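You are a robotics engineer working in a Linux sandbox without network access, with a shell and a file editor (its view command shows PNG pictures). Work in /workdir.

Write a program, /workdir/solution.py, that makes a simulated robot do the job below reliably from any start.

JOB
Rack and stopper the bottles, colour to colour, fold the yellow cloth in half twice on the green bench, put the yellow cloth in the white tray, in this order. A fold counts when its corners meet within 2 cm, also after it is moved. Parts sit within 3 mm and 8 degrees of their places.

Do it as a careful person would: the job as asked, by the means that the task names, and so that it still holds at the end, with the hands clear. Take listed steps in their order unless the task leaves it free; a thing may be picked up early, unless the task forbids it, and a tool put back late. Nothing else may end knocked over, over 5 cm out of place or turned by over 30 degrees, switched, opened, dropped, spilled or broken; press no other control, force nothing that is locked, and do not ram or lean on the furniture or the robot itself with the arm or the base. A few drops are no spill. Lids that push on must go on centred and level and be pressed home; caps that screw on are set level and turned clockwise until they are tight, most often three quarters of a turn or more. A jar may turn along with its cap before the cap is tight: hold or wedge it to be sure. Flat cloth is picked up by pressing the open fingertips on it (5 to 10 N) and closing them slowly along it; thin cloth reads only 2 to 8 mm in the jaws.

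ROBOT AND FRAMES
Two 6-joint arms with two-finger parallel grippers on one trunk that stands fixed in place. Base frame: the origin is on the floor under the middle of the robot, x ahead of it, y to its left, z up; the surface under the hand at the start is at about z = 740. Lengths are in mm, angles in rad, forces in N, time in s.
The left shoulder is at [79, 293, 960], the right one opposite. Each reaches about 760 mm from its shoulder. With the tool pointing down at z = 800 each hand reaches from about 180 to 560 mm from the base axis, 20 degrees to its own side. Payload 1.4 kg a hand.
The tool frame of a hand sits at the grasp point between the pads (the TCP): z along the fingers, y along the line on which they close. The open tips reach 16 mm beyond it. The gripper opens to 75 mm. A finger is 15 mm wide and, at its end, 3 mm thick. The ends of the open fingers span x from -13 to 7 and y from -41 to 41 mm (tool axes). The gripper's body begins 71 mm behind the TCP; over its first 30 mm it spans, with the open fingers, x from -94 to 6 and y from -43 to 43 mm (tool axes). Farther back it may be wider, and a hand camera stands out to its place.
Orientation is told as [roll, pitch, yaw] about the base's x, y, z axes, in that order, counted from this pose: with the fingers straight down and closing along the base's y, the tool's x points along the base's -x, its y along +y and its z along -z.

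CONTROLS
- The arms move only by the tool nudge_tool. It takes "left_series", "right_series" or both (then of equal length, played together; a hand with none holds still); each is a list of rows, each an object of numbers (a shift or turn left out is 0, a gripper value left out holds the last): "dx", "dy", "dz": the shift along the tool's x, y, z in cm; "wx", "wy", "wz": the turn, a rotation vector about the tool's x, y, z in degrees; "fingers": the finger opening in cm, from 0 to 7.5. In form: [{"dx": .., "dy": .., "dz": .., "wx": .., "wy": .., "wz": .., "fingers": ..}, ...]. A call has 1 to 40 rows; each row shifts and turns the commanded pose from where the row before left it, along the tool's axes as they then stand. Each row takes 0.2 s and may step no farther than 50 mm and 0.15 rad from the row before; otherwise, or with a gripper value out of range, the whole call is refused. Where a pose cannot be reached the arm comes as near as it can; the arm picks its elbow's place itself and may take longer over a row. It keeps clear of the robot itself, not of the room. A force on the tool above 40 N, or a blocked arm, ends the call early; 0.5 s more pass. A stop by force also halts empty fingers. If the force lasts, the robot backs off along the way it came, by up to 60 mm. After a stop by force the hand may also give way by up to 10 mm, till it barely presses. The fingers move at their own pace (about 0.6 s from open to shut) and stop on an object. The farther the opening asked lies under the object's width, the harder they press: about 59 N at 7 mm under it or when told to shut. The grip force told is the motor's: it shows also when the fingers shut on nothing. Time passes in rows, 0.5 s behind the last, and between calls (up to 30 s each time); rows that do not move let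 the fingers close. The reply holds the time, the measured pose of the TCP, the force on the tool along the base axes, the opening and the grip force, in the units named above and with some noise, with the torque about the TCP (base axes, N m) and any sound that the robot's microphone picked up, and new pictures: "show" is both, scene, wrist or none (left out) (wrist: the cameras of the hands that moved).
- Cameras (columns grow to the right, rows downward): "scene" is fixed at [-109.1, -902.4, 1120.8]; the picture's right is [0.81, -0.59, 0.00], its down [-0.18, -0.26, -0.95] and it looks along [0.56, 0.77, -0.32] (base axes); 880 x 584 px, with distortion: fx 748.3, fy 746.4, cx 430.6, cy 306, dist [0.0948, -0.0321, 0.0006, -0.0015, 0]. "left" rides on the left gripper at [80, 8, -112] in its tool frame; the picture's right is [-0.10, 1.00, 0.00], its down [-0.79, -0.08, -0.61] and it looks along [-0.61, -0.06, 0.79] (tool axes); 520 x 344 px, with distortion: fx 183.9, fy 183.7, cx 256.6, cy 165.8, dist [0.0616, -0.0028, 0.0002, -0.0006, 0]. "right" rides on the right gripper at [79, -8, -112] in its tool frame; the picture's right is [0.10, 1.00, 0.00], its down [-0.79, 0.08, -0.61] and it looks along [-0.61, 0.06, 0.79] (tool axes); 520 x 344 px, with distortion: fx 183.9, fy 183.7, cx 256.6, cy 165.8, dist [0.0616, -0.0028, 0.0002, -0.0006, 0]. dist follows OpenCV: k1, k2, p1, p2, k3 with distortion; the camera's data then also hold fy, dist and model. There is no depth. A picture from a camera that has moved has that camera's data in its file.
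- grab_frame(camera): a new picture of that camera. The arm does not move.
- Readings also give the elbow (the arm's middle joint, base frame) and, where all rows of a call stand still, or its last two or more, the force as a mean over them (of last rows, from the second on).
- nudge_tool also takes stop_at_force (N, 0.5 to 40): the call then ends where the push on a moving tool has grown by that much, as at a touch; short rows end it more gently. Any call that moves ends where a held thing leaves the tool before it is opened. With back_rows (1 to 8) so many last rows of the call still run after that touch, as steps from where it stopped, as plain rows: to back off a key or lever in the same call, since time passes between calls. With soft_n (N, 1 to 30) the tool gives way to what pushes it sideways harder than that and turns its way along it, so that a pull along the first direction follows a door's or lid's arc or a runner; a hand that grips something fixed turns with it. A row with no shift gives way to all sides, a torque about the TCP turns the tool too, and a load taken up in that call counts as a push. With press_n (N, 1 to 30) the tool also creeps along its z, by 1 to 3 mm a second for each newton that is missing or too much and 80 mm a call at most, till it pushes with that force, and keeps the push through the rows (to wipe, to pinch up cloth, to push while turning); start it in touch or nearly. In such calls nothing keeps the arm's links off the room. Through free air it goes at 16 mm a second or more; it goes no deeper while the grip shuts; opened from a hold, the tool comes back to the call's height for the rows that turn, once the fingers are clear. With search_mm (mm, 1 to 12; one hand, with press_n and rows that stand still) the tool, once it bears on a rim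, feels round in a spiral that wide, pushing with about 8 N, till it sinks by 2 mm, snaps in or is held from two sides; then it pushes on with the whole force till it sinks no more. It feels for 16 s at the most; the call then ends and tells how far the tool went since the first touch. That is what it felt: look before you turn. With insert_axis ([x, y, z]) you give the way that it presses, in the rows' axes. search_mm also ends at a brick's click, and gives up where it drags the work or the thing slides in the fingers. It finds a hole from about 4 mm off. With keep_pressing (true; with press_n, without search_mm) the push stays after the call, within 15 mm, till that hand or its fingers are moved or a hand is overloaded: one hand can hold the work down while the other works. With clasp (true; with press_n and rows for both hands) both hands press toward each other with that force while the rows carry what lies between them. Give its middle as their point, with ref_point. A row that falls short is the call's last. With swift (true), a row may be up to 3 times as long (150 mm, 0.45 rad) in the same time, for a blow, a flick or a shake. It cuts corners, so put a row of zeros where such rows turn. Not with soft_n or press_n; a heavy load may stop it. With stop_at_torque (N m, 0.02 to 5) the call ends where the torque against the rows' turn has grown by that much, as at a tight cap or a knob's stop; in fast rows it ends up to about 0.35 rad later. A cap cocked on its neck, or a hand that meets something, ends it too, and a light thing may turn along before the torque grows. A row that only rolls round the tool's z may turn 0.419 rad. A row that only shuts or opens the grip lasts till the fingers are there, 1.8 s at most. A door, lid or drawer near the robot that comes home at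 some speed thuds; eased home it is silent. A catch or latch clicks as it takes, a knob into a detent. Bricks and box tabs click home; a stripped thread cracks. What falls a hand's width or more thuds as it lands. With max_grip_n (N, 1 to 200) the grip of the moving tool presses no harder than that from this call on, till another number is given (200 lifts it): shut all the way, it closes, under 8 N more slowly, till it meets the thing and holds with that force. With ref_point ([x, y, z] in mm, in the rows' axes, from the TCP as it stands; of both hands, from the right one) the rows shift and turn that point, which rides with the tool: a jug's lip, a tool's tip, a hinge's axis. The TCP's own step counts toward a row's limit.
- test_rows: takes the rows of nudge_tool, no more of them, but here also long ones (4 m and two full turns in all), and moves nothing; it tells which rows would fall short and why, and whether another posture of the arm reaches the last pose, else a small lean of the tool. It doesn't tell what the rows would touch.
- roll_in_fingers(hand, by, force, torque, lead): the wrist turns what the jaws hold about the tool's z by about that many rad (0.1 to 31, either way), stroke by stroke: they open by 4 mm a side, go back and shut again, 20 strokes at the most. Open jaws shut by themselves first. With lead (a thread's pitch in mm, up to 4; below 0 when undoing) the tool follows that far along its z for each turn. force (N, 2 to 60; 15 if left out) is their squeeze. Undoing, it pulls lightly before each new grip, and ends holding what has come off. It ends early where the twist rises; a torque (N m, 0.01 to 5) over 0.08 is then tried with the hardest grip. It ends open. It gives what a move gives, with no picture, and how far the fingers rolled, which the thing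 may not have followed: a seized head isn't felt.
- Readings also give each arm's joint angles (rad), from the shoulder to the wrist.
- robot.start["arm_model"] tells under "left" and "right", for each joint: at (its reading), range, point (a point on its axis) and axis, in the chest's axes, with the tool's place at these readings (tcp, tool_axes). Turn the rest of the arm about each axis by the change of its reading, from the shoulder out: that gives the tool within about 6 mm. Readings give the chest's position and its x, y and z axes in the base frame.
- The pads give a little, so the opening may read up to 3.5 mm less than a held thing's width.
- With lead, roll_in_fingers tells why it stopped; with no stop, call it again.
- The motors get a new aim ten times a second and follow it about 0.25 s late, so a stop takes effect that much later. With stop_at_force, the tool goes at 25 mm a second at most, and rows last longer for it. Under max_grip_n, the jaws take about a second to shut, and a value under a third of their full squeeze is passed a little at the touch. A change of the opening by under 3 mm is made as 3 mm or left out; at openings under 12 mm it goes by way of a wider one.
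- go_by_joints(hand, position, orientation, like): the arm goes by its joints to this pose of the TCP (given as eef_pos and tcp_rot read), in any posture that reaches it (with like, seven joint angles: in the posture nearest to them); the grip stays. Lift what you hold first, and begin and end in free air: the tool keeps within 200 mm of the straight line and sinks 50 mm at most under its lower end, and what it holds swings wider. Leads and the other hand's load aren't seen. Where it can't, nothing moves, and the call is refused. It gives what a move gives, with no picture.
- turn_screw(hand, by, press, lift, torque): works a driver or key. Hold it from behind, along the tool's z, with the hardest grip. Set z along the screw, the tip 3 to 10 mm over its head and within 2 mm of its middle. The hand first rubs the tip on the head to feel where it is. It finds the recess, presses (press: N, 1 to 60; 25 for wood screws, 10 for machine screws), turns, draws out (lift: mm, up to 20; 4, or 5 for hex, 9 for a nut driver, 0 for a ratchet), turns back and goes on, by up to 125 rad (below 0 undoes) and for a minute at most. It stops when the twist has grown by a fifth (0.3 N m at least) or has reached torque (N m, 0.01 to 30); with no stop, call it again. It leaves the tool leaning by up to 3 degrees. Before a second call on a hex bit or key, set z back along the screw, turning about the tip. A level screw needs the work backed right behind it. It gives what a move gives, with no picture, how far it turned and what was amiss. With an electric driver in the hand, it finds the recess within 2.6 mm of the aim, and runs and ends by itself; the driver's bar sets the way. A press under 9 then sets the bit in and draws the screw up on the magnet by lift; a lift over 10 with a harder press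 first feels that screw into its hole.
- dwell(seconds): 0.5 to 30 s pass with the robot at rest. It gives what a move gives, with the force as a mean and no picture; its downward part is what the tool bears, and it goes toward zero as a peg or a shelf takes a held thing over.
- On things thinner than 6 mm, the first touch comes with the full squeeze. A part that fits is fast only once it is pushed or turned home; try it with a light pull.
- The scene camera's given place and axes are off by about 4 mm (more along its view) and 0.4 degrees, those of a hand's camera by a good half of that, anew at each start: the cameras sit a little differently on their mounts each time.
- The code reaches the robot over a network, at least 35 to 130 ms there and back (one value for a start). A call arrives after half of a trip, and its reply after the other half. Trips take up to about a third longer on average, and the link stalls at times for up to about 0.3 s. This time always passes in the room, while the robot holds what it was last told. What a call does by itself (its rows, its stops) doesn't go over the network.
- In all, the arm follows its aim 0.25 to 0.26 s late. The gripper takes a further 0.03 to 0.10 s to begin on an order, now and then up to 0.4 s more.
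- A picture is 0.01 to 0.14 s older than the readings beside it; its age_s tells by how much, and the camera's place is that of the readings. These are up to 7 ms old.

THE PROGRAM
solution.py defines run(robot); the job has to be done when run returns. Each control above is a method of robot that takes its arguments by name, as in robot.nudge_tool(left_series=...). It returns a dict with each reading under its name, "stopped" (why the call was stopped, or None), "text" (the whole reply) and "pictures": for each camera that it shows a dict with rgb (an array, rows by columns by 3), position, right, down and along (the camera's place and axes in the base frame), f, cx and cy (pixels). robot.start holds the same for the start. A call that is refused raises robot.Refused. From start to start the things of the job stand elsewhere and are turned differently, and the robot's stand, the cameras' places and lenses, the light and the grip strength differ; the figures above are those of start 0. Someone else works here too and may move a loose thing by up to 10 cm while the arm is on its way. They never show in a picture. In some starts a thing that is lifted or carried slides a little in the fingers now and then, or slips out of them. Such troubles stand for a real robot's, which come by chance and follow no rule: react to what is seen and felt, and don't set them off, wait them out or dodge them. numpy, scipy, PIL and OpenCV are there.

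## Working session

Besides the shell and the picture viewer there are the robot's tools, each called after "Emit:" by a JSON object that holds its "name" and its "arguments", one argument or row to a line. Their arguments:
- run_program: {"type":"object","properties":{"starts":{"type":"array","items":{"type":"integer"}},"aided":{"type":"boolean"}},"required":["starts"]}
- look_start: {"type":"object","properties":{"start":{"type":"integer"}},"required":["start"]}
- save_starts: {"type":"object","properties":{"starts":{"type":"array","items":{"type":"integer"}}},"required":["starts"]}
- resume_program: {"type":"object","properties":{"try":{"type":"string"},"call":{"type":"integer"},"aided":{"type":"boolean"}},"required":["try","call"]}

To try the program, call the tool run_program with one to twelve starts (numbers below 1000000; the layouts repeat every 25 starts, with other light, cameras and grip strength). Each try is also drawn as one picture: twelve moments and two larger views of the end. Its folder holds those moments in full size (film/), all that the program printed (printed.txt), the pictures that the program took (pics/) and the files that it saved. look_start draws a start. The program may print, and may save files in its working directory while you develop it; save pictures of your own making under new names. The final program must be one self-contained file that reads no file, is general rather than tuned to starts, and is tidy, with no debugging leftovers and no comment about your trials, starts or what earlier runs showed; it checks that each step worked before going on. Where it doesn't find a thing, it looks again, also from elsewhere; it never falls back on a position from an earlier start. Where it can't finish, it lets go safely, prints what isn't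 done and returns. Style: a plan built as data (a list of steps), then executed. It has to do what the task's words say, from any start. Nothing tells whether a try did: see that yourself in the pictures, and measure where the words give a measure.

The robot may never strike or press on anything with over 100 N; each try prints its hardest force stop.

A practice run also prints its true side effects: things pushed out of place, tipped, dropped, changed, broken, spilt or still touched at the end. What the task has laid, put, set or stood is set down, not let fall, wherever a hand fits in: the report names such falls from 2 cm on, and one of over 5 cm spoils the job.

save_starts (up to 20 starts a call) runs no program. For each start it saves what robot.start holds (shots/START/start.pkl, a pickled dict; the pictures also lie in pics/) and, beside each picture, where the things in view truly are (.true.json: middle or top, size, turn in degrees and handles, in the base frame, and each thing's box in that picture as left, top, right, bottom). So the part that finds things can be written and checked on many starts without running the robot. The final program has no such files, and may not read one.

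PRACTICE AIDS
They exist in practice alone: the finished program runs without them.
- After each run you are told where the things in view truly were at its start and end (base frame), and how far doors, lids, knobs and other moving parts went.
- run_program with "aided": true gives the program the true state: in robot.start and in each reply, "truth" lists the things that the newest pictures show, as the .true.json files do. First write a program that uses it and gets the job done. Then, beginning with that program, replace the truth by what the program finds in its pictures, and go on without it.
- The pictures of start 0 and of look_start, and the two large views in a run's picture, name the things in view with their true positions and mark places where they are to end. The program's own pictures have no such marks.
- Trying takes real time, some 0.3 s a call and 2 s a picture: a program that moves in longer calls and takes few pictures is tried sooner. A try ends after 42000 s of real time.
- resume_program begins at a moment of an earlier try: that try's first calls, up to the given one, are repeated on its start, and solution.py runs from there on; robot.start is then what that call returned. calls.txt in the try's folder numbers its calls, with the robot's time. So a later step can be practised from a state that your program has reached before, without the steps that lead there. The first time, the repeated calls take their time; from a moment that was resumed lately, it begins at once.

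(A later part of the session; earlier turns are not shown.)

```bash
cd /workdir/dev && cat m1_base.py m4_motion.py m7_plan.py hooks.py
```

```text
"""Rack and stopper three bottles, fold a cloth twice and lay it in a tray."""
from contextlib import suppress
from typing import Callable, NamedTuple

import cv2
import numpy as np
from scipy.ndimage import gaussian_filter1d, map_coordinates
from scipy.spatial.transform import Rotation

BENCH = 740.0
UP = np.array([0.0, 0.0, 1.0])
FINGERS_DOWN = np.diag([-1.0, 1.0, -1.0])
SIDES = ("left", "right")
COLOURS = ("red", "blue", "black")


class Trouble(Exception):
    """A step did not work out."""


# ---------------------------------------------------------------- geometry

def turn(vector):
    return cv2.Rodrigues(np.array(vector, float))[0]


def turn_of(matrix):
    return Rotation.from_matrix(matrix).as_rotvec()


def pose(position, axes=np.eye(3)):
    frame = np.eye(4)
    frame[:3, :3], frame[:3, 3] = axes, position
    return frame


def inverse(frame):
    return pose(-frame[:3, :3].T @ frame[:3, 3], frame[:3, :3].T)


def apply(frame, points):
    return np.asarray(points, float) @ frame[:3, :3].T + frame[:3, 3]


def shifted(frame, shift, rotation=(0, 0, 0)):
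    """The frame moved, and turned about its own origin, in the outer axes."""
    return pose(frame[:3, 3] + shift, turn(rotation) @ frame[:3, :3])


def gap(a, b):
    """Shift and turn that lead from frame a to frame b."""
    return np.r_[b[:3, 3] - a[:3, 3], turn_of(b[:3, :3] @ a[:3, :3].T)]


def unit(vectors):
    return vectors / np.maximum(np.linalg.norm(vectors, axis=-1, keepdims=True), 1e-9)


def bearing(vector):
    return float(np.degrees(np.arctan2(vector[1], vector[0])))


def aim(tilt, heading, roll=0.0):
    """Tool axes with the fingers leaning toward a heading and, by roll, to its left; they close across it."""
    return Rotation.from_euler("yxz", [-tilt, roll, heading], degrees=True).as_matrix() @ FINGERS_DOWN


def toward(heading):
    return np.array([np.cos(np.radians(heading)), np.sin(np.radians(heading))])


def circle(radius, height, angles):
    return np.c_[radius * np.cos(angles), radius * np.sin(angles), np.full(len(angles), height)]


def line(a, b, step=30.0, rows=None):
    """Poses from a to b, about a step apart, that ease in and out."""
    way = gap(a, b)
    length = max(np.linalg.norm(way[:3]), 300 * np.linalg.norm(way[3:]))
    rows = rows or int(np.ceil(1.3 * length / step)) + 1
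    time = np.arange(1, rows + 1) / rows
    share = 0.4 * time + 0.6 * time * time * (3 - 2 * time)
    return [shifted(a, s * way[:3], s * way[3:]) for s in share]


# ---------------------------------------------------------------- arms

class Arm:
    """One arm: its joints, what its readings are off by, and how it trails its command."""

    JOINTS = [0, 1, 3, 4, 5, 6]
    OFFSET, SAG, BASE, SLACK, MOUNT = slice(0, 6), slice(6, 9), slice(9, 15), slice(15, 21), slice(21, 27)
    SPREAD = np.r_[np.radians([1.5, 2, 2, 4, 2.5, 2.5]), np.radians([0.7, 0.7, 0.7]),
                   5, 5, 6, np.radians([0.7, 0.7, 0.3]),
                   1.2, 1.2, 1.2, np.radians([0.3, 0.3, 0.3]),
                   1.5, 1.5, 1.5, np.radians([0.2, 0.2, 0.2])]
    STIFFNESS = np.array([80e3, 80e3, 80e3, 40e3, 10e3, 10e3])
    FRICTION = np.radians([0.28, 0.75, 0.75, 0.55, 0.35, 0.35])

    def __init__(self, side, start):
        model = start["arm_model"][side]
        chest = pose(start["chest position"], np.array(start["chest axes"]).T)
        self.side = side
        self.home = np.array(model["at"])[self.JOINTS]
        self.range = np.array(model["range"])[self.JOINTS]
        self.points = apply(chest, np.array(model["point"])[self.JOINTS])
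        self.axes = unit(np.array(model["axis"])[self.JOINTS] @ chest[:3, :3].T)
        self.tool = chest @ pose(model["tcp"], Rotation.from_matrix(np.array(model["tool_axes"]).T).as_matrix())
        self.base = self.points[0]
        self.error = np.zeros(len(self.SPREAD))
        # The readings are nearly right in position in the middle of the reach, whatever the joints' offsets.
        middle = pose(self.base + [400, 0, -100], FINGERS_DOWN)
        self.trim = np.c_[self.jacobian(self.solve(middle, self.home)[0])[1][:3],
                          np.cross(np.eye(3), middle[:3, 3] - self.base).T]
        self.lag = np.array([-self.FRICTION, self.FRICTION])
        self.take(start)
        self.command = self.accepted = self.read
        self.lead = np.zeros(6)
        self.adrift = False
        self.push = self.push_wanted = 0.0
        self.load = None

    def take(self, reply):
        side = self.side
        self.q = np.array(reply[side + "_joint angles"])[self.JOINTS]
        self.read = pose(reply[side + "_eef_pos"],
                         Rotation.from_euler("xyz", reply[side + "_tcp_rot"]).as_matrix() @ FINGERS_DOWN)
        self.q = self.solve(self.read, self.q)[0]
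        self.width = reply[side + "_grip_width"]
        self.force = np.array(reply[side + "_contact_force"])

    def chain(self, q):
        """The tool's pose at these joint angles, and each joint's point and axis."""
        frame, points, axes = np.eye(4), [], []
        for point, axis, angle in zip(self.points, self.axes, q - self.home):
            points.append(frame[:3, :3] @ point + frame[:3, 3])
            axes.append(frame[:3, :3] @ axis)
            rotation = turn(axis * angle)
            frame = frame @ pose(point - rotation @ point, rotation)
        return frame @ self.tool, np.array(points), np.array(axes)

    def jacobian(self, q):
        tool, points, axes = self.chain(q)
        return tool, np.vstack([np.cross(axes, tool[:3, 3] - points).T, axes.T])

    def solve(self, goal, q):
        """Joint angles that read as this pose, and how far they fall short."""
        weight = np.array([1, 1, 1, 200, 200, 200])
        for _ in range(40):
            tool, jacobian = self.jacobian(q)
            miss = gap(tool, goal) * weight
            if np.linalg.norm(miss) < 0.02:
                break
            jacobian = jacobian * weight[:, None]
            change = jacobian.T @ np.linalg.solve(jacobian @ jacobian.T + 20 * np.eye(6), miss)
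            q = np.clip(q + change * min(1, 0.3 / np.abs(change).max()), *self.range.T)
        return q, np.linalg.norm(miss)

    def truly(self, q, error=None):
        """Where the tool truly is when the joints read q."""
        error = self.error if error is None else error
        tool, points, _ = self.chain(q)
        outward = unit((points[3] - self.base) * [1, 1, 0])
        levers = np.array([(points[3] - points[1]) / 400, (points[2] - points[3]) / 250,
                           (points[3] - tool[:3, 3]) / 150]) @ outward
        sag = np.r_[0, levers * error[self.SAG], 0, 0]
        tool = self.chain(q + error[self.OFFSET] + sag)[0]
        base, slack = error[self.BASE], error[self.SLACK]
        trim = self.trim @ np.r_[error[self.OFFSET], base[3:]]
        tool = pose(self.base + base[:3] - trim, turn(base[3:])) @ pose(-self.base) @ tool
        return shifted(tool, slack[:3], slack[3:])

    @property
    def pose(self):
        return self.truly(self.q)

    def joints_for(self, goal, q=None):
        """Joint readings at which the tool truly has this pose, and how far they fall short."""
        q, miss = self.q if q is None else q, 0.0
        for _ in range(3):
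            q, miss = self.solve(self.chain(q)[0] @ inverse(self.truly(q)) @ goal, q)
        return q, miss

    def room(self, goal):
        """How far, in degrees, the joints stay from their limits and from a stretched elbow."""
        seed = self.home.copy()
        seed[0] = self.axes[0, 2] * np.radians(self.heading_to(goal[:3, 3]))
        q, miss = self.joints_for(goal, seed)
        if miss > 1:
            return -miss
        return float(np.degrees(min(np.min(q - self.range[:, 0]), np.min(self.range[:, 1] - q), q[2] - 0.35)))

    def heading_to(self, point):
        return bearing(np.asarray(point)[:2] - self.base[:2])

    def rows_to(self, postures, leads):
        """Rows for nudge_tool that command these postures, with the push changing evenly to the one wanted."""
        rows, command = [], self.command
        pushes = np.linspace(self.push, self.push_wanted, len(postures) + 1)[1:]
        self.push = self.push_wanted
        for q, lead, push in zip(postures, leads, pushes):
            goal = self.chain(q + lead - push * self.jacobian(q)[1][2] / self.STIFFNESS)[0]
            step = inverse(command) @ goal
            shift, rotation = step[:3, 3], turn_of(step[:3, :3])
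            excess = max(np.linalg.norm(shift) / 49, np.linalg.norm(rotation) / 0.147, 1)
            shift, rotation = shift / excess, rotation / excess
            command = command @ pose(shift, turn(rotation))
            rows.append(dict(zip(("dx", "dy", "dz", "wx", "wy", "wz"),
                                 map(float, np.r_[shift / 10, np.degrees(rotation)]))))
        self.command = command
        return rows

    def plan(self, path):
        """Postures along a path, each with the lead that makes up for the joints' friction."""
        postures, leads, q, lead = [], [], self.q, self.lead
        for goal in path:
            last, (q, miss) = q, self.joints_for(goal, q)
            if miss > 2 or q[2] < min(0.45, last[2]):
                raise Trouble(f"the {self.side} arm cannot reach {goal[:3, 3].round()}")
            share = np.minimum(np.abs(q - last) / np.radians(0.15), 1)
            lead = lead + share * (np.where(q > last, self.lag[1], self.lag[0]) - lead)
            postures.append(q)
            leads.append(lead)
        return postures, leads

    def stretch(self):
        """How far each joint's command lies beyond its reading."""
        return self.solve(self.command, self.q)[0] - self.q

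    def learn(self, motion):
        """Note how the joints trailed in a free move that ended with this motion."""
        if self.adrift:
            self.command, self.adrift = self.chain(self.q + self.lead)[0], False
        stretch = self.stretch()
        for joint in np.flatnonzero(np.abs(motion) > np.radians(0.4)):
            way = int(motion[joint] > 0)
            change = np.clip(stretch[joint] - self.lag[way, joint], -0.012, 0.012)
            self.lag[way, joint] += 0.5 * change
            self.lag[1 - way, joint] += 0.15 * change


# ---------------------------------------------------------------- moving and looking

class Cell:
    """The robot with its two arms and what it knows of the bench."""

    def __init__(self, robot):
        self.robot = robot
        self.arms = {side: Arm(side, robot.start) for side in SIDES}
        self.left, self.right = self.arms["left"], self.arms["right"]
        self.world = World(self.arms)
        self.reply = robot.start

    def send(self, rows, **options):
        """Play the rows of each arm to their end."""
        try:
            self.reply = self.robot.nudge_tool(**{arm.side + "_series": series for arm, series in rows.items()},
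                                               **options)
        except self.robot.Refused as refusal:
            for arm in rows:
                arm.command = arm.accepted
            raise Trouble(f"a move was refused ({refusal})") from refusal
        for arm in self.arms.values():
            arm.take(self.reply)
        astray = any(np.linalg.norm(gap(arm.read, arm.command)[:3]) > 60 + 3 * arm.push for arm in rows)
        failure = self.reply["stopped"] or (astray or "out of reach" in self.reply["text"]) and "a move fell short"
        for arm in rows:
            if failure:
                arm.command, arm.lead, arm.adrift = arm.read, np.zeros(6), True
                arm.push = arm.push_wanted = 0.0
            arm.accepted = arm.command
        if failure:
            raise Trouble(failure)

    def glide(self, paths, fingers=None, free=True, **options):
        """Lead the tools along paths of equal length, one pose to a row."""
        plans = {arm: arm.plan(path) for arm, path in paths.items()}
        starts = {arm: arm.q for arm in paths}
        count = len(next(iter(paths.values())))
        for first in range(0, count, 40):
            rows = {}
            for arm, (postures, leads) in plans.items():
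                rows[arm] = arm.rows_to(postures[first:first + 40], leads[first:first + 40])
                arm.lead = leads[first + len(rows[arm]) - 1]
                if fingers is not None:
                    rows[arm][0]["fingers"] = fingers / 10
            self.send(rows, **options)
        for arm, (postures, _) in plans.items():
            if free:
                arm.learn(postures[-1] - (postures[-4] if count > 3 else starts[arm]))

    def move_both(self, goals, step=30.0, rows=None, **options):
        rows = rows or max(len(line(arm.pose, goal, step)) for arm, goal in goals.items())
        self.glide({arm: line(arm.pose, goal, rows=rows) for arm, goal in goals.items()}, **options)

    def park(self, *arms):
        """Lift these hands and take them to their own sides, out of the way."""
        for arm in arms:
            self.rise(arm, BENCH + 170)
        self.move_both({arm: pose([arm.base[0] + 250, 1.05 * arm.base[1], BENCH + 200], aim(15, 0)) for arm in arms},
                       step=40, fingers=75)

    def move(self, arm, *goals, step=30.0, **options):
        path = [arm.pose]
        for goal in goals:
            path += line(path[-1], goal, step)
        self.glide({arm: path[1:]}, **options)

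    def land(self, arm, goal, lift=18.0):
        """Come down on a pose by the same way every time, so that the joints trail alike."""
        aside = 5 * np.cross(UP, unit((goal[:3, 3] - arm.base) * [1, 1, 0]))
        self.move(arm, shifted(goal, UP * lift + aside), shifted(goal, UP * lift * 0.6), goal, step=9, free=False)
        self.steady(arm)

    def steady(self, arm):
        """Take the strain off the joints, so that they do not creep on."""
        arm.lead = arm.lag.mean(0)
        self.send({arm: arm.rows_to([arm.q], [arm.lead])})

    def grip(self, arms, opening, rows=2, **options):
        self.send({arm: [{"fingers": opening / 10}] + [{}] * rows for arm in arms}, **options)

    def look(self, arm, kinds=("ring", "bottle", "stopper")):
        return self.look_both([arm], kinds)[0]

    def look_both(self, arms, kinds):
        self.send({arm: [{}] for arm in arms}, show="wrist")
        return [self.world.observe(arm, self.reply["pictures"][arm.side], kinds) for arm in arms]

    def push(self, arms, force):
        """Press down with this force from where the tools are."""
        for arm in arms:
            arm.push_wanted = force
        count = 3 + int(max(abs(force - arm.push) for arm in arms) / 4)
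        self.send({arm: arm.rows_to([arm.q] * count, [arm.lead] * count) for arm in arms})

    def trace(self, stations, step=10.0, **options):
        """Lead the tools at an even pace through stations, each a pose for every arm."""
        paths = {arm: [arm.pose] for arm in stations[0]}
        for station in stations:
            ways = {arm: gap(paths[arm][-1], goal) for arm, goal in station.items()}
            length = max(max(np.linalg.norm(way[:3]), 200 * np.linalg.norm(way[3:])) for way in ways.values())
            shares = np.linspace(0, 1, max(2, int(np.ceil(length / step))) + 1)[1:]
            for arm, way in ways.items():
                paths[arm] += [shifted(paths[arm][-1], share * way[:3], share * way[3:]) for share in shares]
        self.glide({arm: path[1:] for arm, path in paths.items()}, **options)

    def rise(self, arm, height, **options):
        """Go up to this height of the tool, if it is lower; at full reach, draw back on the way."""
        goal = shifted(arm.pose, UP * (height - arm.pose[2, 3]))
        if arm.pose[2, 3] < height - 3:
            outward = unit((goal[:3, 3] - arm.base) * [1, 1, 0])
            for _ in range(8):
                if arm.room(goal) < 10:
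                    goal = shifted(goal, -5 * outward, 0.06 * np.cross(outward, UP))
            self.move(arm, goal, **options)


# ---------------------------------------------------------------- the job

class Step(NamedTuple):
    name: str
    act: Callable
    check: Callable
    about: tuple = ()
    tries: int = 4


def check_parts_found(cell):
    if not all(thing.known for thing in parts(cell.world)):
        raise Trouble("not all parts were found")


PLAN = [
    Step("find the rack, the bottles and the stoppers", find_parts, check_parts_found, tries=2),
    *[Step(f"rack the {colour} bottle", fit, check_fit, (f"{colour} bottle",), 6) for colour in COLOURS],
    *[Step(f"stopper the {colour} bottle", fit, check_fit, (f"{colour} stopper",), 6) for colour in COLOURS],
    Step("find the cloth and the tray", find_cloth_and_tray, check_flat, tries=2),
    Step("fold the cloth in half", fold_lengthwise, check_halved),
    Step("fold the cloth in half again", fold_across, check_quartered),
    Step("put the cloth in the white tray", lay_in_tray, check_in_tray),
]


def let_go(cell):
    """Set down what the fingers hold, open them and lift the hands clear."""
    for arm in cell.arms.values():
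        if arm.push:
            cell.push([arm], 0)
    arm = cell.left
    if arm.load and fits(arm, arm.load.thing):
        set_down(cell)
    if arm.load:
        thing, fallen = arm.load.thing, np.r_[held_foot(arm)[:2], BENCH + TRAY_FLOOR]
        arm.load, thing.held = None, False
        cell.world.unseat(thing)
        cell.world.put(thing, fallen, 15, 2.0)
    for arm in cell.arms.values():
        if arm.pose[2, 3] < BENCH + 165:
            cell.grip([arm], min(arm.width + 22, 75))
            cell.rise(arm, BENCH + 170, step=15)


def attempt(cell, action, step):
    """Run a step's action or its check; after trouble, say so and let go. True if there was none."""
    try:
        action(cell, *step.about)
        return True
    except Trouble as trouble:
        print(f"Trying to {step.name}: {trouble}.")
    for _ in range(3):
        with suppress(Trouble):
            let_go(cell)
            break
    return False


def carry_out(cell, step):
    """Do a step until its check finds it done; True if it is."""
    for _ in range(step.tries):
        attempt(cell, step.act, step)
        if attempt(cell, step.check, step):
            return True
    return False


def run(robot):
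    cell, left_to_do = Cell(robot), list(PLAN)
    while left_to_do and carry_out(cell, left_to_do[0]):
        left_to_do.pop(0)
    with suppress(Trouble):
        cell.park(cell.left, cell.right)
    print("Not done: " + "; ".join(step.name for step in left_to_do) + "." if left_to_do else "The job is done.")


# ---- development only
import pickle, time, copy, sys, traceback, json
np.set_printoptions(suppress=True, linewidth=220, precision=1)
LOG = []; T0 = time.time()
def _caller():
    f = sys._getframe(2); names = []
    while f and len(names) < 5:
        n = f.f_code.co_name
        if n not in ('send', 'glide', '_send', '<listcomp>', 'run', 'main', '_observe') and not n.startswith('_'): names.append('%s:%d' % (n, f.f_lineno) if names else n)
        if n == 'run': break
        f = f.f_back
    return '<'.join(names[:3])
PAR = globals().get('PAR', {}); TRUE = {}; VERBOSE = [True]
def truth_list(r):
    t = r.get('truth') or []
    if isinstance(t, dict): t = [x for v in t.values() for x in (v if isinstance(v, list) else [v])]
    return [x for x in t if isinstance(x, dict) and 'name' in x]
def true_corners():
    t = TRUE['cloth']; return np.array(t['own_corners'], float)
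def spread():
    if 'cloth' not in TRUE: return ''
    C = true_corners(); return 'at %s rel %s FAR %.0f' % (C[3].astype(int), str((C - C[3])[:3].astype(int).tolist()).replace(' ', ''), max(np.linalg.norm(a - b) for a in C for b in C))
def rel(arm, thing=None):
    thing = thing or (arm.load and arm.load.thing)
    if not thing or 'bottle rack' not in TRUE: return ''
    t = TRUE.get(thing.colour + (' density bottle' if thing.kind == 'bottle' else ' stopper'))
    if t is None: return ''
    if thing.kind == 'bottle':
        r = TRUE['bottle rack']; a = np.radians(r['yaw'] + 90); k = ['black', 'blue', 'red'].index(thing.colour) - 1
        to = np.array(r['centre']) + turn([0, 0, a]) @ [5, 72 * k, 13]
    else: to = np.array(TRUE[thing.colour + ' density bottle']['centre']) + [0, 0, 39]
    return 'TRUE %s tilt %s' % (to - np.r_[t['centre'][:2], t['foot_top_z'][0]], t.get('tilt'))
def snap(cell, *arms):
    cell.send({arm: [{}] for arm in arms}, show='both'); freeze(cell)
_send0 = Cell.send
NCALL = [0]
def _send(self, rows, **o):
    NCALL[0] += 1
    failed = None
    try: _send0(self, rows, **o)
    except Trouble as t: failed = t; print('TROUBLE', str(t)[:150])
    r = self.reply
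    s = '#%d %.0fs %s' % (NCALL[0], r['time'], _caller())
    for a in rows:
        z = a.pose[:3, 2]
        s += ' %s%s t%.0f w%.1f F%s' % (a.side[0].upper(), a.pose[:3, 3], np.degrees(np.arccos(-z[2])), a.width, a.force.round())
        if a.load: s += ' foot%s' % held_foot(a)
    if r['stopped']: s += ' STOPPED ' + str(r['stopped'])
    extra = [l for l in r['text'].split('\n') if not l.startswith(('left_', 'right_', 'time', 'chest', 'left joints', 'right joints'))]
    print(s, ' | '.join(extra)[:300])
    for t in truth_list(r):
        old = TRUE.get(t['name']); TRUE[t['name']] = t
        if old and 'centre' in t and t['name'] != 'yellow cloth' and not any(a.load and a.load.thing.name == t['name'].replace('density ', '') for a in self.arms.values()):
            if np.linalg.norm(np.subtract(t['centre'], old['centre'])) > 2.5: print('   MOVED', t['name'], old['centre'], t['centre'], t.get('yaw'), t.get('tilt'))
    for t in truth_list(r):
        if t['name'] == 'yellow cloth':
            TRUE['cloth'] = t
            key = 'own_corners'
            line_ = '   CLOTH %s %s' % (np.array(t[key]).round().astype(int).tolist(), {k: v for k, v in t.items() if k not in (key, 'name', 'box', 'boxes', 'seen in')} if VERBOSE[0] else '')
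            if line_ != TRUE.get('last'): print(line_[:600])
            TRUE['last'] = line_; VERBOSE[0] = False; break
    LOG.append(('send', NCALL[0], {k: v for k, v in r.items() if k != 'pictures'}, {a.side: (a.pose, a.command) for a in self.arms.values()}, r.get('pictures', {}) if o.get('show') == 'both' else {}))
    freeze(self)
    if failed: raise failed
Cell.send = _send
_observe0 = World.observe
def _all(o): return dict(o.things, **{c.name: c for c in o.corners})
def _plain(o):
    return dict(extra=(o.cloth_edge, o.flat_size, o.ridge_width), state=o.state.copy(), cover=o.cover.copy(), mounted=[a.side for a in o.mounted], last={a.side: v for a, v in o.last.items()},
        things={n: {k: (v.name if isinstance(v, Thing) else copy.deepcopy(v)) for k, v in vars(t).items() if k != 'place'} for n, t in _all(o).items()},
        arms={s: dict(q=a.q, read=a.read, width=a.width, load=a.load and (a.load.thing.name, a.load.frame.copy(), a.load.cover.copy())) for s, a in o.arms.items()})
def _observe(self, arm, picture, *a, **k):
    LOG.append(('look', NCALL[0], arm.side, picture, _plain(self), a))
    before = arm.pose; v = _observe0(self, arm, picture, *a, **k); g = gap(before, arm.pose)
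    print('   seen', ''.join('X' if t.seen else '.' for t in self.things.values()), ' '.join(('%s%s' % ('*' * c.seen, (c.foot - [0, 0, BENCH]).round().astype(int))) if c.known else '-' for c in self.corners) if a and 'corner' in a[0] else '', 'corr', g[:3], np.degrees(g[3:]),
          ('load %s%s %s ax %s' % (arm.load.seen, ' SLID' * arm.load.slid, arm.load.frame[:3, 3], np.degrees((arm.pose @ arm.load.frame)[:2, 2]))) if arm.load else '')
    return v
World.observe = _observe
FROZEN = {}
def freeze(cell):
    d = _plain(cell.world)
    d['armvars'] = {s: copy.deepcopy({k: v for k, v in vars(a).items() if k not in ('error', 'load')}) for s, a in cell.arms.items()}
    d['true'] = dict(TRUE); d['n'] = NCALL[0]
    FROZEN[NCALL[0]] = d
def thaw(robot):
    import base64, zlib
    p, start = pickle.loads(zlib.decompress(base64.b64decode(SNAPSHOT)))
    class R0: pass
    r0 = R0(); r0.start = start; cell = Cell(r0); cell.robot = robot; cell.reply = robot.start; W = cell.world; arms = cell.arms
    W.cloth_edge, W.flat_size, W.ridge_width = (*p['extra'], 2.1)[:3]
    W.state[:] = p['state']; W.cover = p['cover'].copy(); W.mounted = {arms[s] for s in p['mounted']}; W.last = {arms[s]: v for s, v in p['last'].items()}
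    for n, d in p['things'].items():
        for k, v in d.items(): setattr(_all(W)[n], k, W[v] if k in ('seat', 'guest') and v else v)
    for s, a in arms.items():
        vars(a).update(p['armvars'][s]); d = p['arms'][s]
        if d['load']: a.load = Load(W[d['load'][0]], d['load'][1].copy()); a.load.cover = d['load'][2].copy()
    TRUE.update(p['true']); NCALL[0] = p['n']; LOG[0] = ('start', 0, start)
    return cell
for _name in ('glide', 'grip', 'look_both'):
    def _wrap(f):
        def _g(self, *a, **k):
            freeze(self); r = f(self, *a, **k); freeze(self); return r
        return _g
    setattr(Cell, _name, _wrap(getattr(Cell, _name)))
_carry0 = carry_out
def carry_out(cell, step):
    print('=====', step.name); return _carry0(cell, step)
def go_on(cell, first, last=None):
    for step in PLAN[first:last]:
        if not carry_out(cell, step): print('FAILED'); return
def run(robot):
    LOG.append(('start', 0, robot.start))
    try: main(robot)
    except Exception: traceback.print_exc(file=sys.stdout)
    finally:
        pickle.dump(LOG, open('log.pkl', 'wb')); pickle.dump(FROZEN, open('frozen.pkl', 'wb')); print('real time %.0f' % (time.time() - T0))
        print('\n' * 3000)
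```

```bash
cd /workdir/dev && cat m3_world.py
```

```text
# ---------------------------------------------------------------- the world as estimated

class World:
    """A Kalman filter over the arms' errors and the things' places, fed by the hands' pictures."""

    EDGE_NOISE = 0.45

    def __init__(self, arms):
        self.arms = arms
        self.things = {thing.name: thing for thing in
                       [Thing(kind, colour) for kind in ("ring", "bottle", "stopper") for colour in COLOURS]
                       + [Thing("tray", "white")]}
        self.corners = [Thing("corner", name) for name in DIAGONALS]
        landmarks = list(self.things.values()) + self.corners
        self.state = np.concatenate([arm.error for arm in arms.values()] + [thing.place for thing in landmarks])
        self.cover = np.eye(len(self.state))
        self.slots, start = {}, 0
        for arm in arms.values():
            slot = self.slots[arm] = np.arange(start, start + len(arm.error))
            arm.error = self.state[start:slot[-1] + 1]
            self.cover[slot, slot] = arm.SPREAD ** 2
            start += len(slot)
        for thing in landmarks:
            self.slots[thing] = np.arange(start, start + 4)
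            thing.place = self.state[start:start + 4]
            start += 4
        self.last = {arm: arm.read for arm in arms.values()}
        self.mounted = set()
        self.cloth_edge = self.flat_size = self.ridge_width = None
        self.forget_cloth()

    def __getitem__(self, name):
        return self.things[name]

    def put(self, thing, place, spread, height_spread=0.3):
        """Forget what was known of a thing's place and assume this one."""
        slot = self.slots[thing]
        thing.place[:len(place)] = place
        self.cover[slot, :] = self.cover[:, slot] = 0
        self.cover[slot, slot] = np.square([spread, spread, height_spread, 0.3])
        thing.known = True

    def unseat(self, thing):
        """The thing is not where it was put; it may be anywhere near."""
        if thing.seat is not None:
            thing.seat.guest, thing.seat = None, None
            self.put(thing, np.r_[thing.foot[:2], BENCH + TRAY_FLOOR], 15, 2.0)

    def age(self, arm):
        """The play in an arm changes as it moves; things may creep a little."""
        way = gap(self.last[arm], arm.read)
        self.last[arm] = arm.read
        kept = 0.99 * np.exp(-(np.linalg.norm(way[:3]) + 200 * np.linalg.norm(way[3:])) / 120)
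        slot = self.slots[arm][arm.SLACK]
        self.state[slot] *= kept
        self.cover[slot, :] *= kept
        self.cover[:, slot] *= kept
        self.cover[slot, slot] += (1 - kept ** 2) * arm.SPREAD[arm.SLACK] ** 2
        for thing in list(self.things.values()) + self.corners:
            slot = self.slots[thing][:2]
            self.cover[slot, slot] += (0.1 if thing.seat is None else 0.3) ** 2

    @staticmethod
    def camera(arm, view, error=None):
        mount = (arm.error if error is None else error)[arm.MOUNT]
        return arm.truly(arm.q, error) @ shifted(inverse(arm.read) @ view.given, mount[:3], mount[3:])

    def slopes(self, arm, place_of):
        """How a pose that depends on the arm's errors changes with the state."""
        here, slopes = place_of(arm.error), np.zeros((6, len(self.state)))
        for k, spread in enumerate(arm.SPREAD):
            error = arm.error.copy()
            error[k] += 0.01 * spread
            slopes[:, self.slots[arm][k]] = gap(here, place_of(error)) / (0.01 * spread)
        return slopes

    @staticmethod
    def pixel_slopes(view, points, normals):
        """How the pixels of these points move along the normals as the points move."""
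        pixels = view.project(points)
        return np.column_stack([np.sum((view.project(points + 0.01 * axis) - pixels) * normals, 1) / 0.01
                                for axis in np.eye(3)])

    def linearise(self, view, camera_slopes, thing, local, pixels, normals):
        points = apply(thing.frame, local)
        pull = self.pixel_slopes(view, points, normals)
        slopes = -np.c_[pull, np.cross(points - view.eye, pull)] @ camera_slopes
        slopes[:, self.slots[thing]] += np.c_[pull, np.cross(points - thing.foot, pull)[:, 2]]
        return slopes, np.sum((pixels - view.project(points)) * normals, 1)

    def correct(self, prior, slopes, misses, noise):
        """One Gauss-Newton step from the prior state; returns the covariance that it leaves."""
        slopes, misses = slopes / noise[:, None], misses / noise
        cover = np.linalg.solve(np.eye(len(prior)) + self.cover @ slopes.T @ slopes, self.cover)
        self.state[:] = prior + cover @ slopes.T @ (misses + slopes @ (self.state - prior))
        return (cover + cover.T) / 2

    def touch(self, arm, point, height, noise=1.0):
        """Take in that this point of the tool rests at a known height."""
        self.age(arm)
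        slopes = self.slopes(arm, lambda error: arm.truly(arm.q, error) @ pose(point))[2:3]
        miss = np.array([height - apply(arm.pose, point)[2]])
        self.cover = self.correct(self.state.copy(), slopes, miss, np.array([noise]))

    def outline(self, view, thing, frame=None):
        """The thing's outline in the base frame, without what other things hide."""
        frame = thing.frame if frame is None else frame
        local, inward = thing.outline(apply(inverse(frame), view.eye))
        points = apply(frame, local)
        clear = np.ones(len(points), bool)
        for other in self.things.values():
            if other is not thing and other.known and not other.held and other is not thing.seat:
                clear &= ~other.hides(points, view.eye)
        for arm in self.arms.values():
            if arm.load and arm.load.thing is not thing:
                clear &= ~arm.load.thing.hides(points, view.eye, arm.pose @ arm.load.frame)
        return points[clear], inward[clear] @ frame[:3, :3].T

    def search_near(self, view, thing, reach):
        """The best place near the one assumed, its score, and what share of the outline is in sight."""
        points, inward = self.outline(view, thing)
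        shown = np.sum(view.shows(view.project(points)))
        if shown < (10 if thing.kind == "stopper" else 18):
            return thing.place, 0.0, 0.0
        shifts = grid(reach, max(1.0, reach / 12))
        scores = match(view, thing, points, inward, shifts, 0.8 * shown / len(points))
        best = np.argmax(scores - 0.1 * np.linalg.norm(shifts, axis=1) / reach)
        whole = len(thing.outline(apply(inverse(thing.frame), view.eye))[0])
        return thing.place + np.r_[shifts[best], 0], scores[best], shown / whole

    def search_all(self, view, thing):
        """The best place anywhere on the bench, and its score."""
        rows, columns = np.nonzero((view.shares[thing.colour] > 0.6) & (view.hidden == 0))
        best = (thing.place.copy(), 0.0)
        if len(rows) < 8:
            return best
        spots = view.on_plane(np.c_[columns, rows], thing.place[2] + thing.LEVEL[thing.kind])[:, :2]
        spots = spots[in_work_area(spots)]
        tray = thing.kind == "tray"
        spots = spots[np.linalg.norm(spots - view.eye[:2], axis=1) < 450]
        if thing.known:
            spots = spots[np.linalg.norm(spots - thing.place[:2], axis=1) < (330 if tray else 160)]
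        cells, counts = np.unique(np.round(spots / (70 if tray else 30)), axis=0, return_counts=True)
        shifts = grid(36, 4) if tray else grid(30, 1.5)
        for cell in cells[counts >= (60 if tray else 4)]:
            for angle in np.radians(np.arange(-90, 90, 6)) if tray else [0.0]:
                frame = pose(np.r_[cell * (70 if tray else 30), thing.place[2]], turn(UP * angle))
                local, inward = thing.outline(apply(inverse(frame), view.eye))
                pick = slice(None, None, 1 if thing.kind == "stopper" else 2)
                scores = match(view, thing, apply(frame, local[pick]), inward[pick] @ frame[:3, :3].T, shifts)
                for other in self.things.values():
                    rides = thing.kind == "ring" and other.seat is not None
                    if other is not thing and other.known and not (other.held or rides) and other.colour == thing.colour:
                        apart = other.SOLIDS[other.kind][0][0] + thing.SOLIDS[thing.kind][0][0] + 6
                        scores[np.linalg.norm((frame[:3, 3] + shifts - other.foot)[:, :2], axis=1) < apart] = 0
                frame = shifted(frame, shifts[scores.argmax()])
                if scores.max() > best[1] and (not tray or filled(view, frame)):
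                    best = np.r_[frame[:3, 3], angle], scores.max()
        return best

    def sight(self, view, thing, camera_slopes):
        """Where the picture roughly shows the thing, or None; a thing that was moved is placed anew."""
        if thing.known:
            spot = apply(thing.frame, [[0, 0, thing.LEVEL[thing.kind]]] * 2)
            pull = self.pixel_slopes(view, spot, np.eye(2))
            slopes = self.linearise(view, camera_slopes, thing, spot - thing.foot, np.zeros((2, 2)), np.eye(2))[0]
            slopes = np.linalg.pinv(pull[:, :2], 1e-3) @ slopes
            doubt = np.sqrt(np.linalg.eigvalsh(slopes @ self.cover @ slopes.T)[-1])
            place, score, in_sight = self.search_near(view, thing, np.clip(3 * doubt + 2, 4, 45))
            if score > 0.45:
                return place
            if in_sight < 0.6 or thing.seat is not None:
                return None
        if thing.kind in ("bottle", "stopper") and not self[thing.colour + " ring"].known:
            return None
        place, score = self.search_all(view, thing)
        if score < 0.62:
            return None
        moved = thing.known and thing.kind in ("bottle", "stopper")
        thing.sightings = 0
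        self.put(thing, place, 100, 2.0 if moved else 0.3)
        while thing.guest:
            thing = thing.guest
            self.put(thing, np.r_[place[:2], thing.place[2]], 3)
        return place

    def observe(self, arm, picture, kinds=("ring", "bottle", "stopper")):
        """Take in a picture of this arm's camera and return its view."""
        self.age(arm)
        view = View(picture)
        if arm not in self.mounted and arm.width > 70:
            self.find_mount(arm, view)
        view.camera = self.camera(arm, view)
        view.hide_gripper(arm.pose, arm.width)
        for other in self.arms.values():
            if other is not arm:
                view.hide_gripper(other.pose, other.width, 6)
        camera_slopes = self.slopes(arm, lambda error: self.camera(arm, view, error))
        sighted = {}
        for thing in self.things.values():
            thing.seen = False
            place = self.sight(view, thing, camera_slopes) if thing.kind in kinds and not thing.held else None
            if place is not None:
                level = np.array([[0, 0, thing.LEVEL[thing.kind]]] * 2)
                sighted[thing] = level, view.project(level + place[:3]), np.eye(2)
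        prior, cover = self.state.copy(), self.cover
        for reaches in ((0, 0), (0, 0), (3, 9), (2, 5), (1.5, 3), (1.5, 2)):
            rows = []
            for thing, rough in sighted.items():
                reach = reaches[thing.kind == "tray"]
                marks = self.marks(view, thing, reach) if reach else rough
                thing.seen = marks is not None
                if thing.seen:
                    slopes, misses = self.linearise(view, camera_slopes, thing, *marks)
                    noise = self.EDGE_NOISE * np.hypot(1, 4 * misses / reach) if reach else np.full(2, 1.5)
                    rows.append((slopes, misses, noise * (1.5 if thing.kind == "tray" else 1)))
            if not rows:
                self.state[:], cover = prior, self.cover
                break
            slopes, misses, noise = (np.concatenate(part) for part in zip(*rows))
            cover = self.correct(prior, slopes, misses, noise)
            view.camera = self.camera(arm, view)
        self.cover = cover
        view.camera = self.camera(arm, view)
        for thing in sighted:
            thing.sightings += thing.seen
        if "corner" in kinds:
            self.find_corners(arm, view, camera_slopes)
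        if arm.load:
            self.find_load(arm, view)
        return view

    def forget_cloth(self, heights=(2, 2, 2, 2)):
        """The cloth has been handled: its corners lie elsewhere, about this high over the bench."""
        for corner, height in zip(self.corners, heights):
            corner.known, corner.sightings, corner.place[2] = False, 0, BENCH + height
            corner.rest = height

    @property
    def cloth(self):
        """The x and y of the cloth's corners: near right, far right, far left, near left."""
        return np.array([corner.place[:2] for corner in self.corners])

    @property
    def cloth_known(self):
        return all(corner.known for corner in self.corners)

    def find_corners(self, arm, view, camera_slopes):
        """Take in the corners of the cloth that the picture shows; if it was moved, start anew."""
        rim, own = view.cloth_rim()
        found = {}
        for corner, diagonal in zip(self.corners, DIAGONALS.values()):
            pixel = view.cloth_corner(rim, own, diagonal) if len(rim) else None
            corner.seen = pixel is not None
            if corner.seen:
                found[corner] = pixel

        def rows(corner):
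            slopes, misses = self.linearise(view, camera_slopes, corner, np.zeros((2, 3)), found[corner], np.eye(2))
            blur = (0.4 + 0.15 * corner.rest) * view.focal[0] / np.linalg.norm(corner.foot - view.eye)
            return slopes, misses, np.full(2, np.hypot(0.5, blur))

        for corner in found:
            if corner.known:
                slopes, misses, noise = rows(corner)
                if misses @ np.linalg.solve(slopes @ self.cover @ slopes.T + np.diag(noise ** 2), misses) > 30:
                    self.forget_cloth([each.rest for each in self.corners])
        for corner, pixel in found.items():
            if not corner.known:
                self.put(corner, view.on_plane([pixel], BENCH + corner.rest)[0], 100, 1.5 + 0.4 * corner.rest)
            corner.sightings += 1
        prior, cover = self.state.copy(), self.cover
        for _ in range(3 if found else 0):
            cover = self.correct(prior, *(np.concatenate(part) for part in zip(*map(rows, found))))
            view.camera = self.camera(arm, view)
        self.cover = cover

    def find_mount(self, arm, view):
        """Tell from the fingertips in its picture how the camera sits on the hand."""
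        prior, slot = self.state.copy(), self.slots[arm][arm.MOUNT]
        for reach in (6.0, 4.0, 2.0, 1.5):
            view.camera = inverse(arm.pose) @ self.camera(arm, view)
            points, inward = finger_outline(arm.width, view.eye)
            pixels, normals, good = view.edges("black", points, inward, reach)
            pull = self.pixel_slopes(view, points, normals)
            slopes = np.zeros((len(points), len(prior)))
            slopes[:, slot] = -np.c_[pull, np.cross(points - view.eye, pull)]
            misses = np.sum((pixels - view.project(points)) * normals, 1)
            noise = np.where(good, 0.4, 1e3) * np.sqrt(1 + (misses / (0.4 * reach)) ** 2)
            cover = self.correct(prior, slopes, misses, noise)
        if np.mean(good & (np.abs(misses) < 0.5)) > 0.8:
            self.cover = cover
            self.mounted.add(arm)
        else:
            self.state[:] = prior

    def find_load(self, arm, view):
        """Measure how the held thing sits in the fingers; it may have slid."""
        load, tool = arm.load, arm.pose
        thing, middle = load.thing, UP * load.thing.LEVEL[load.thing.kind]
        centred, best = load.frame @ pose(middle), None
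        shifts = grid(12, 0.75)[:, [0, 2, 1]]
        for swing in np.radians([0, -8, 8, -16, 16, -25, 25]):
            frame = shifted(centred, 0, [0, swing, 0])
            points, inward = self.outline(view, thing, tool @ frame @ pose(-middle))
            if len(points):
                scores = match(view, thing, points, inward, shifts @ tool[:3, :3].T)
                scores -= 0.012 * np.linalg.norm(shifts, axis=1) + 0.4 * abs(swing)
                if best is None or scores.max() > best[0]:
                    best = scores.max(), shifted(frame, shifts[scores.argmax()])
        load.seen = load.slid = False
        if best is None or best[0] < 0.25:
            return
        downward = np.r_[tool[2, :3] * [1, 0, 1], 0, 0, 0]
        loose = np.diag(np.square([1, 0.3, 1, 0.005, 0.08, 0.005])) + 4 ** 2 * np.outer(downward, downward)
        for cover in (load.cover + 1e-4 * loose, load.cover + loose):
            frame = best[1]
            for reach in (2.5, 1.5, 1.5, 1.5):
                marks = self.marks(view, thing, reach, tool @ frame @ pose(-middle))
                if marks is None:
                    break
                points = apply(tool @ frame, marks[0] - middle)
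                pull = self.pixel_slopes(view, points, marks[2]) @ tool[:3, :3]
                slopes = np.c_[pull, np.cross((marks[0] - middle) @ frame[:3, :3].T, pull)]
                misses = np.sum((marks[1] - view.project(points)) * marks[2], 1)
                noise = self.EDGE_NOISE * np.sqrt(1 + (misses / (0.25 * reach)) ** 2)
                weighted = slopes / noise[:, None]
                after = np.linalg.inv(np.linalg.inv(cover) + weighted.T @ weighted)
                change = after @ weighted.T @ ((misses + slopes @ gap(centred, frame)) / noise)
                frame = shifted(centred, change[:3], change[3:])
            load.seen = marks is not None
            if load.seen and (load.slid or change @ np.linalg.solve(cover, change) < 9):
                load.frame, load.cover = frame @ pose(-middle), after + np.diag(np.square([0.15] * 3 + [0.003] * 3))
                return
            load.slid = True

    def marks(self, view, thing, reach, frame=None):
        """The edges found for a thing: points in its frame, pixels and normals; None if too few."""
        frame = thing.frame if frame is None else frame
        points, inward = self.outline(view, thing, frame)
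        shown = view.shows(view.project(points))
        if shown.sum() < 6:
            return None
        pixels, normals, good = view.edges(thing.colour, points[shown], inward[shown], reach)
        if good.sum() < max(6, 0.45 * shown.sum()):
            return None
        return apply(inverse(frame), points[shown][good]), pixels[good], normals[good]
```

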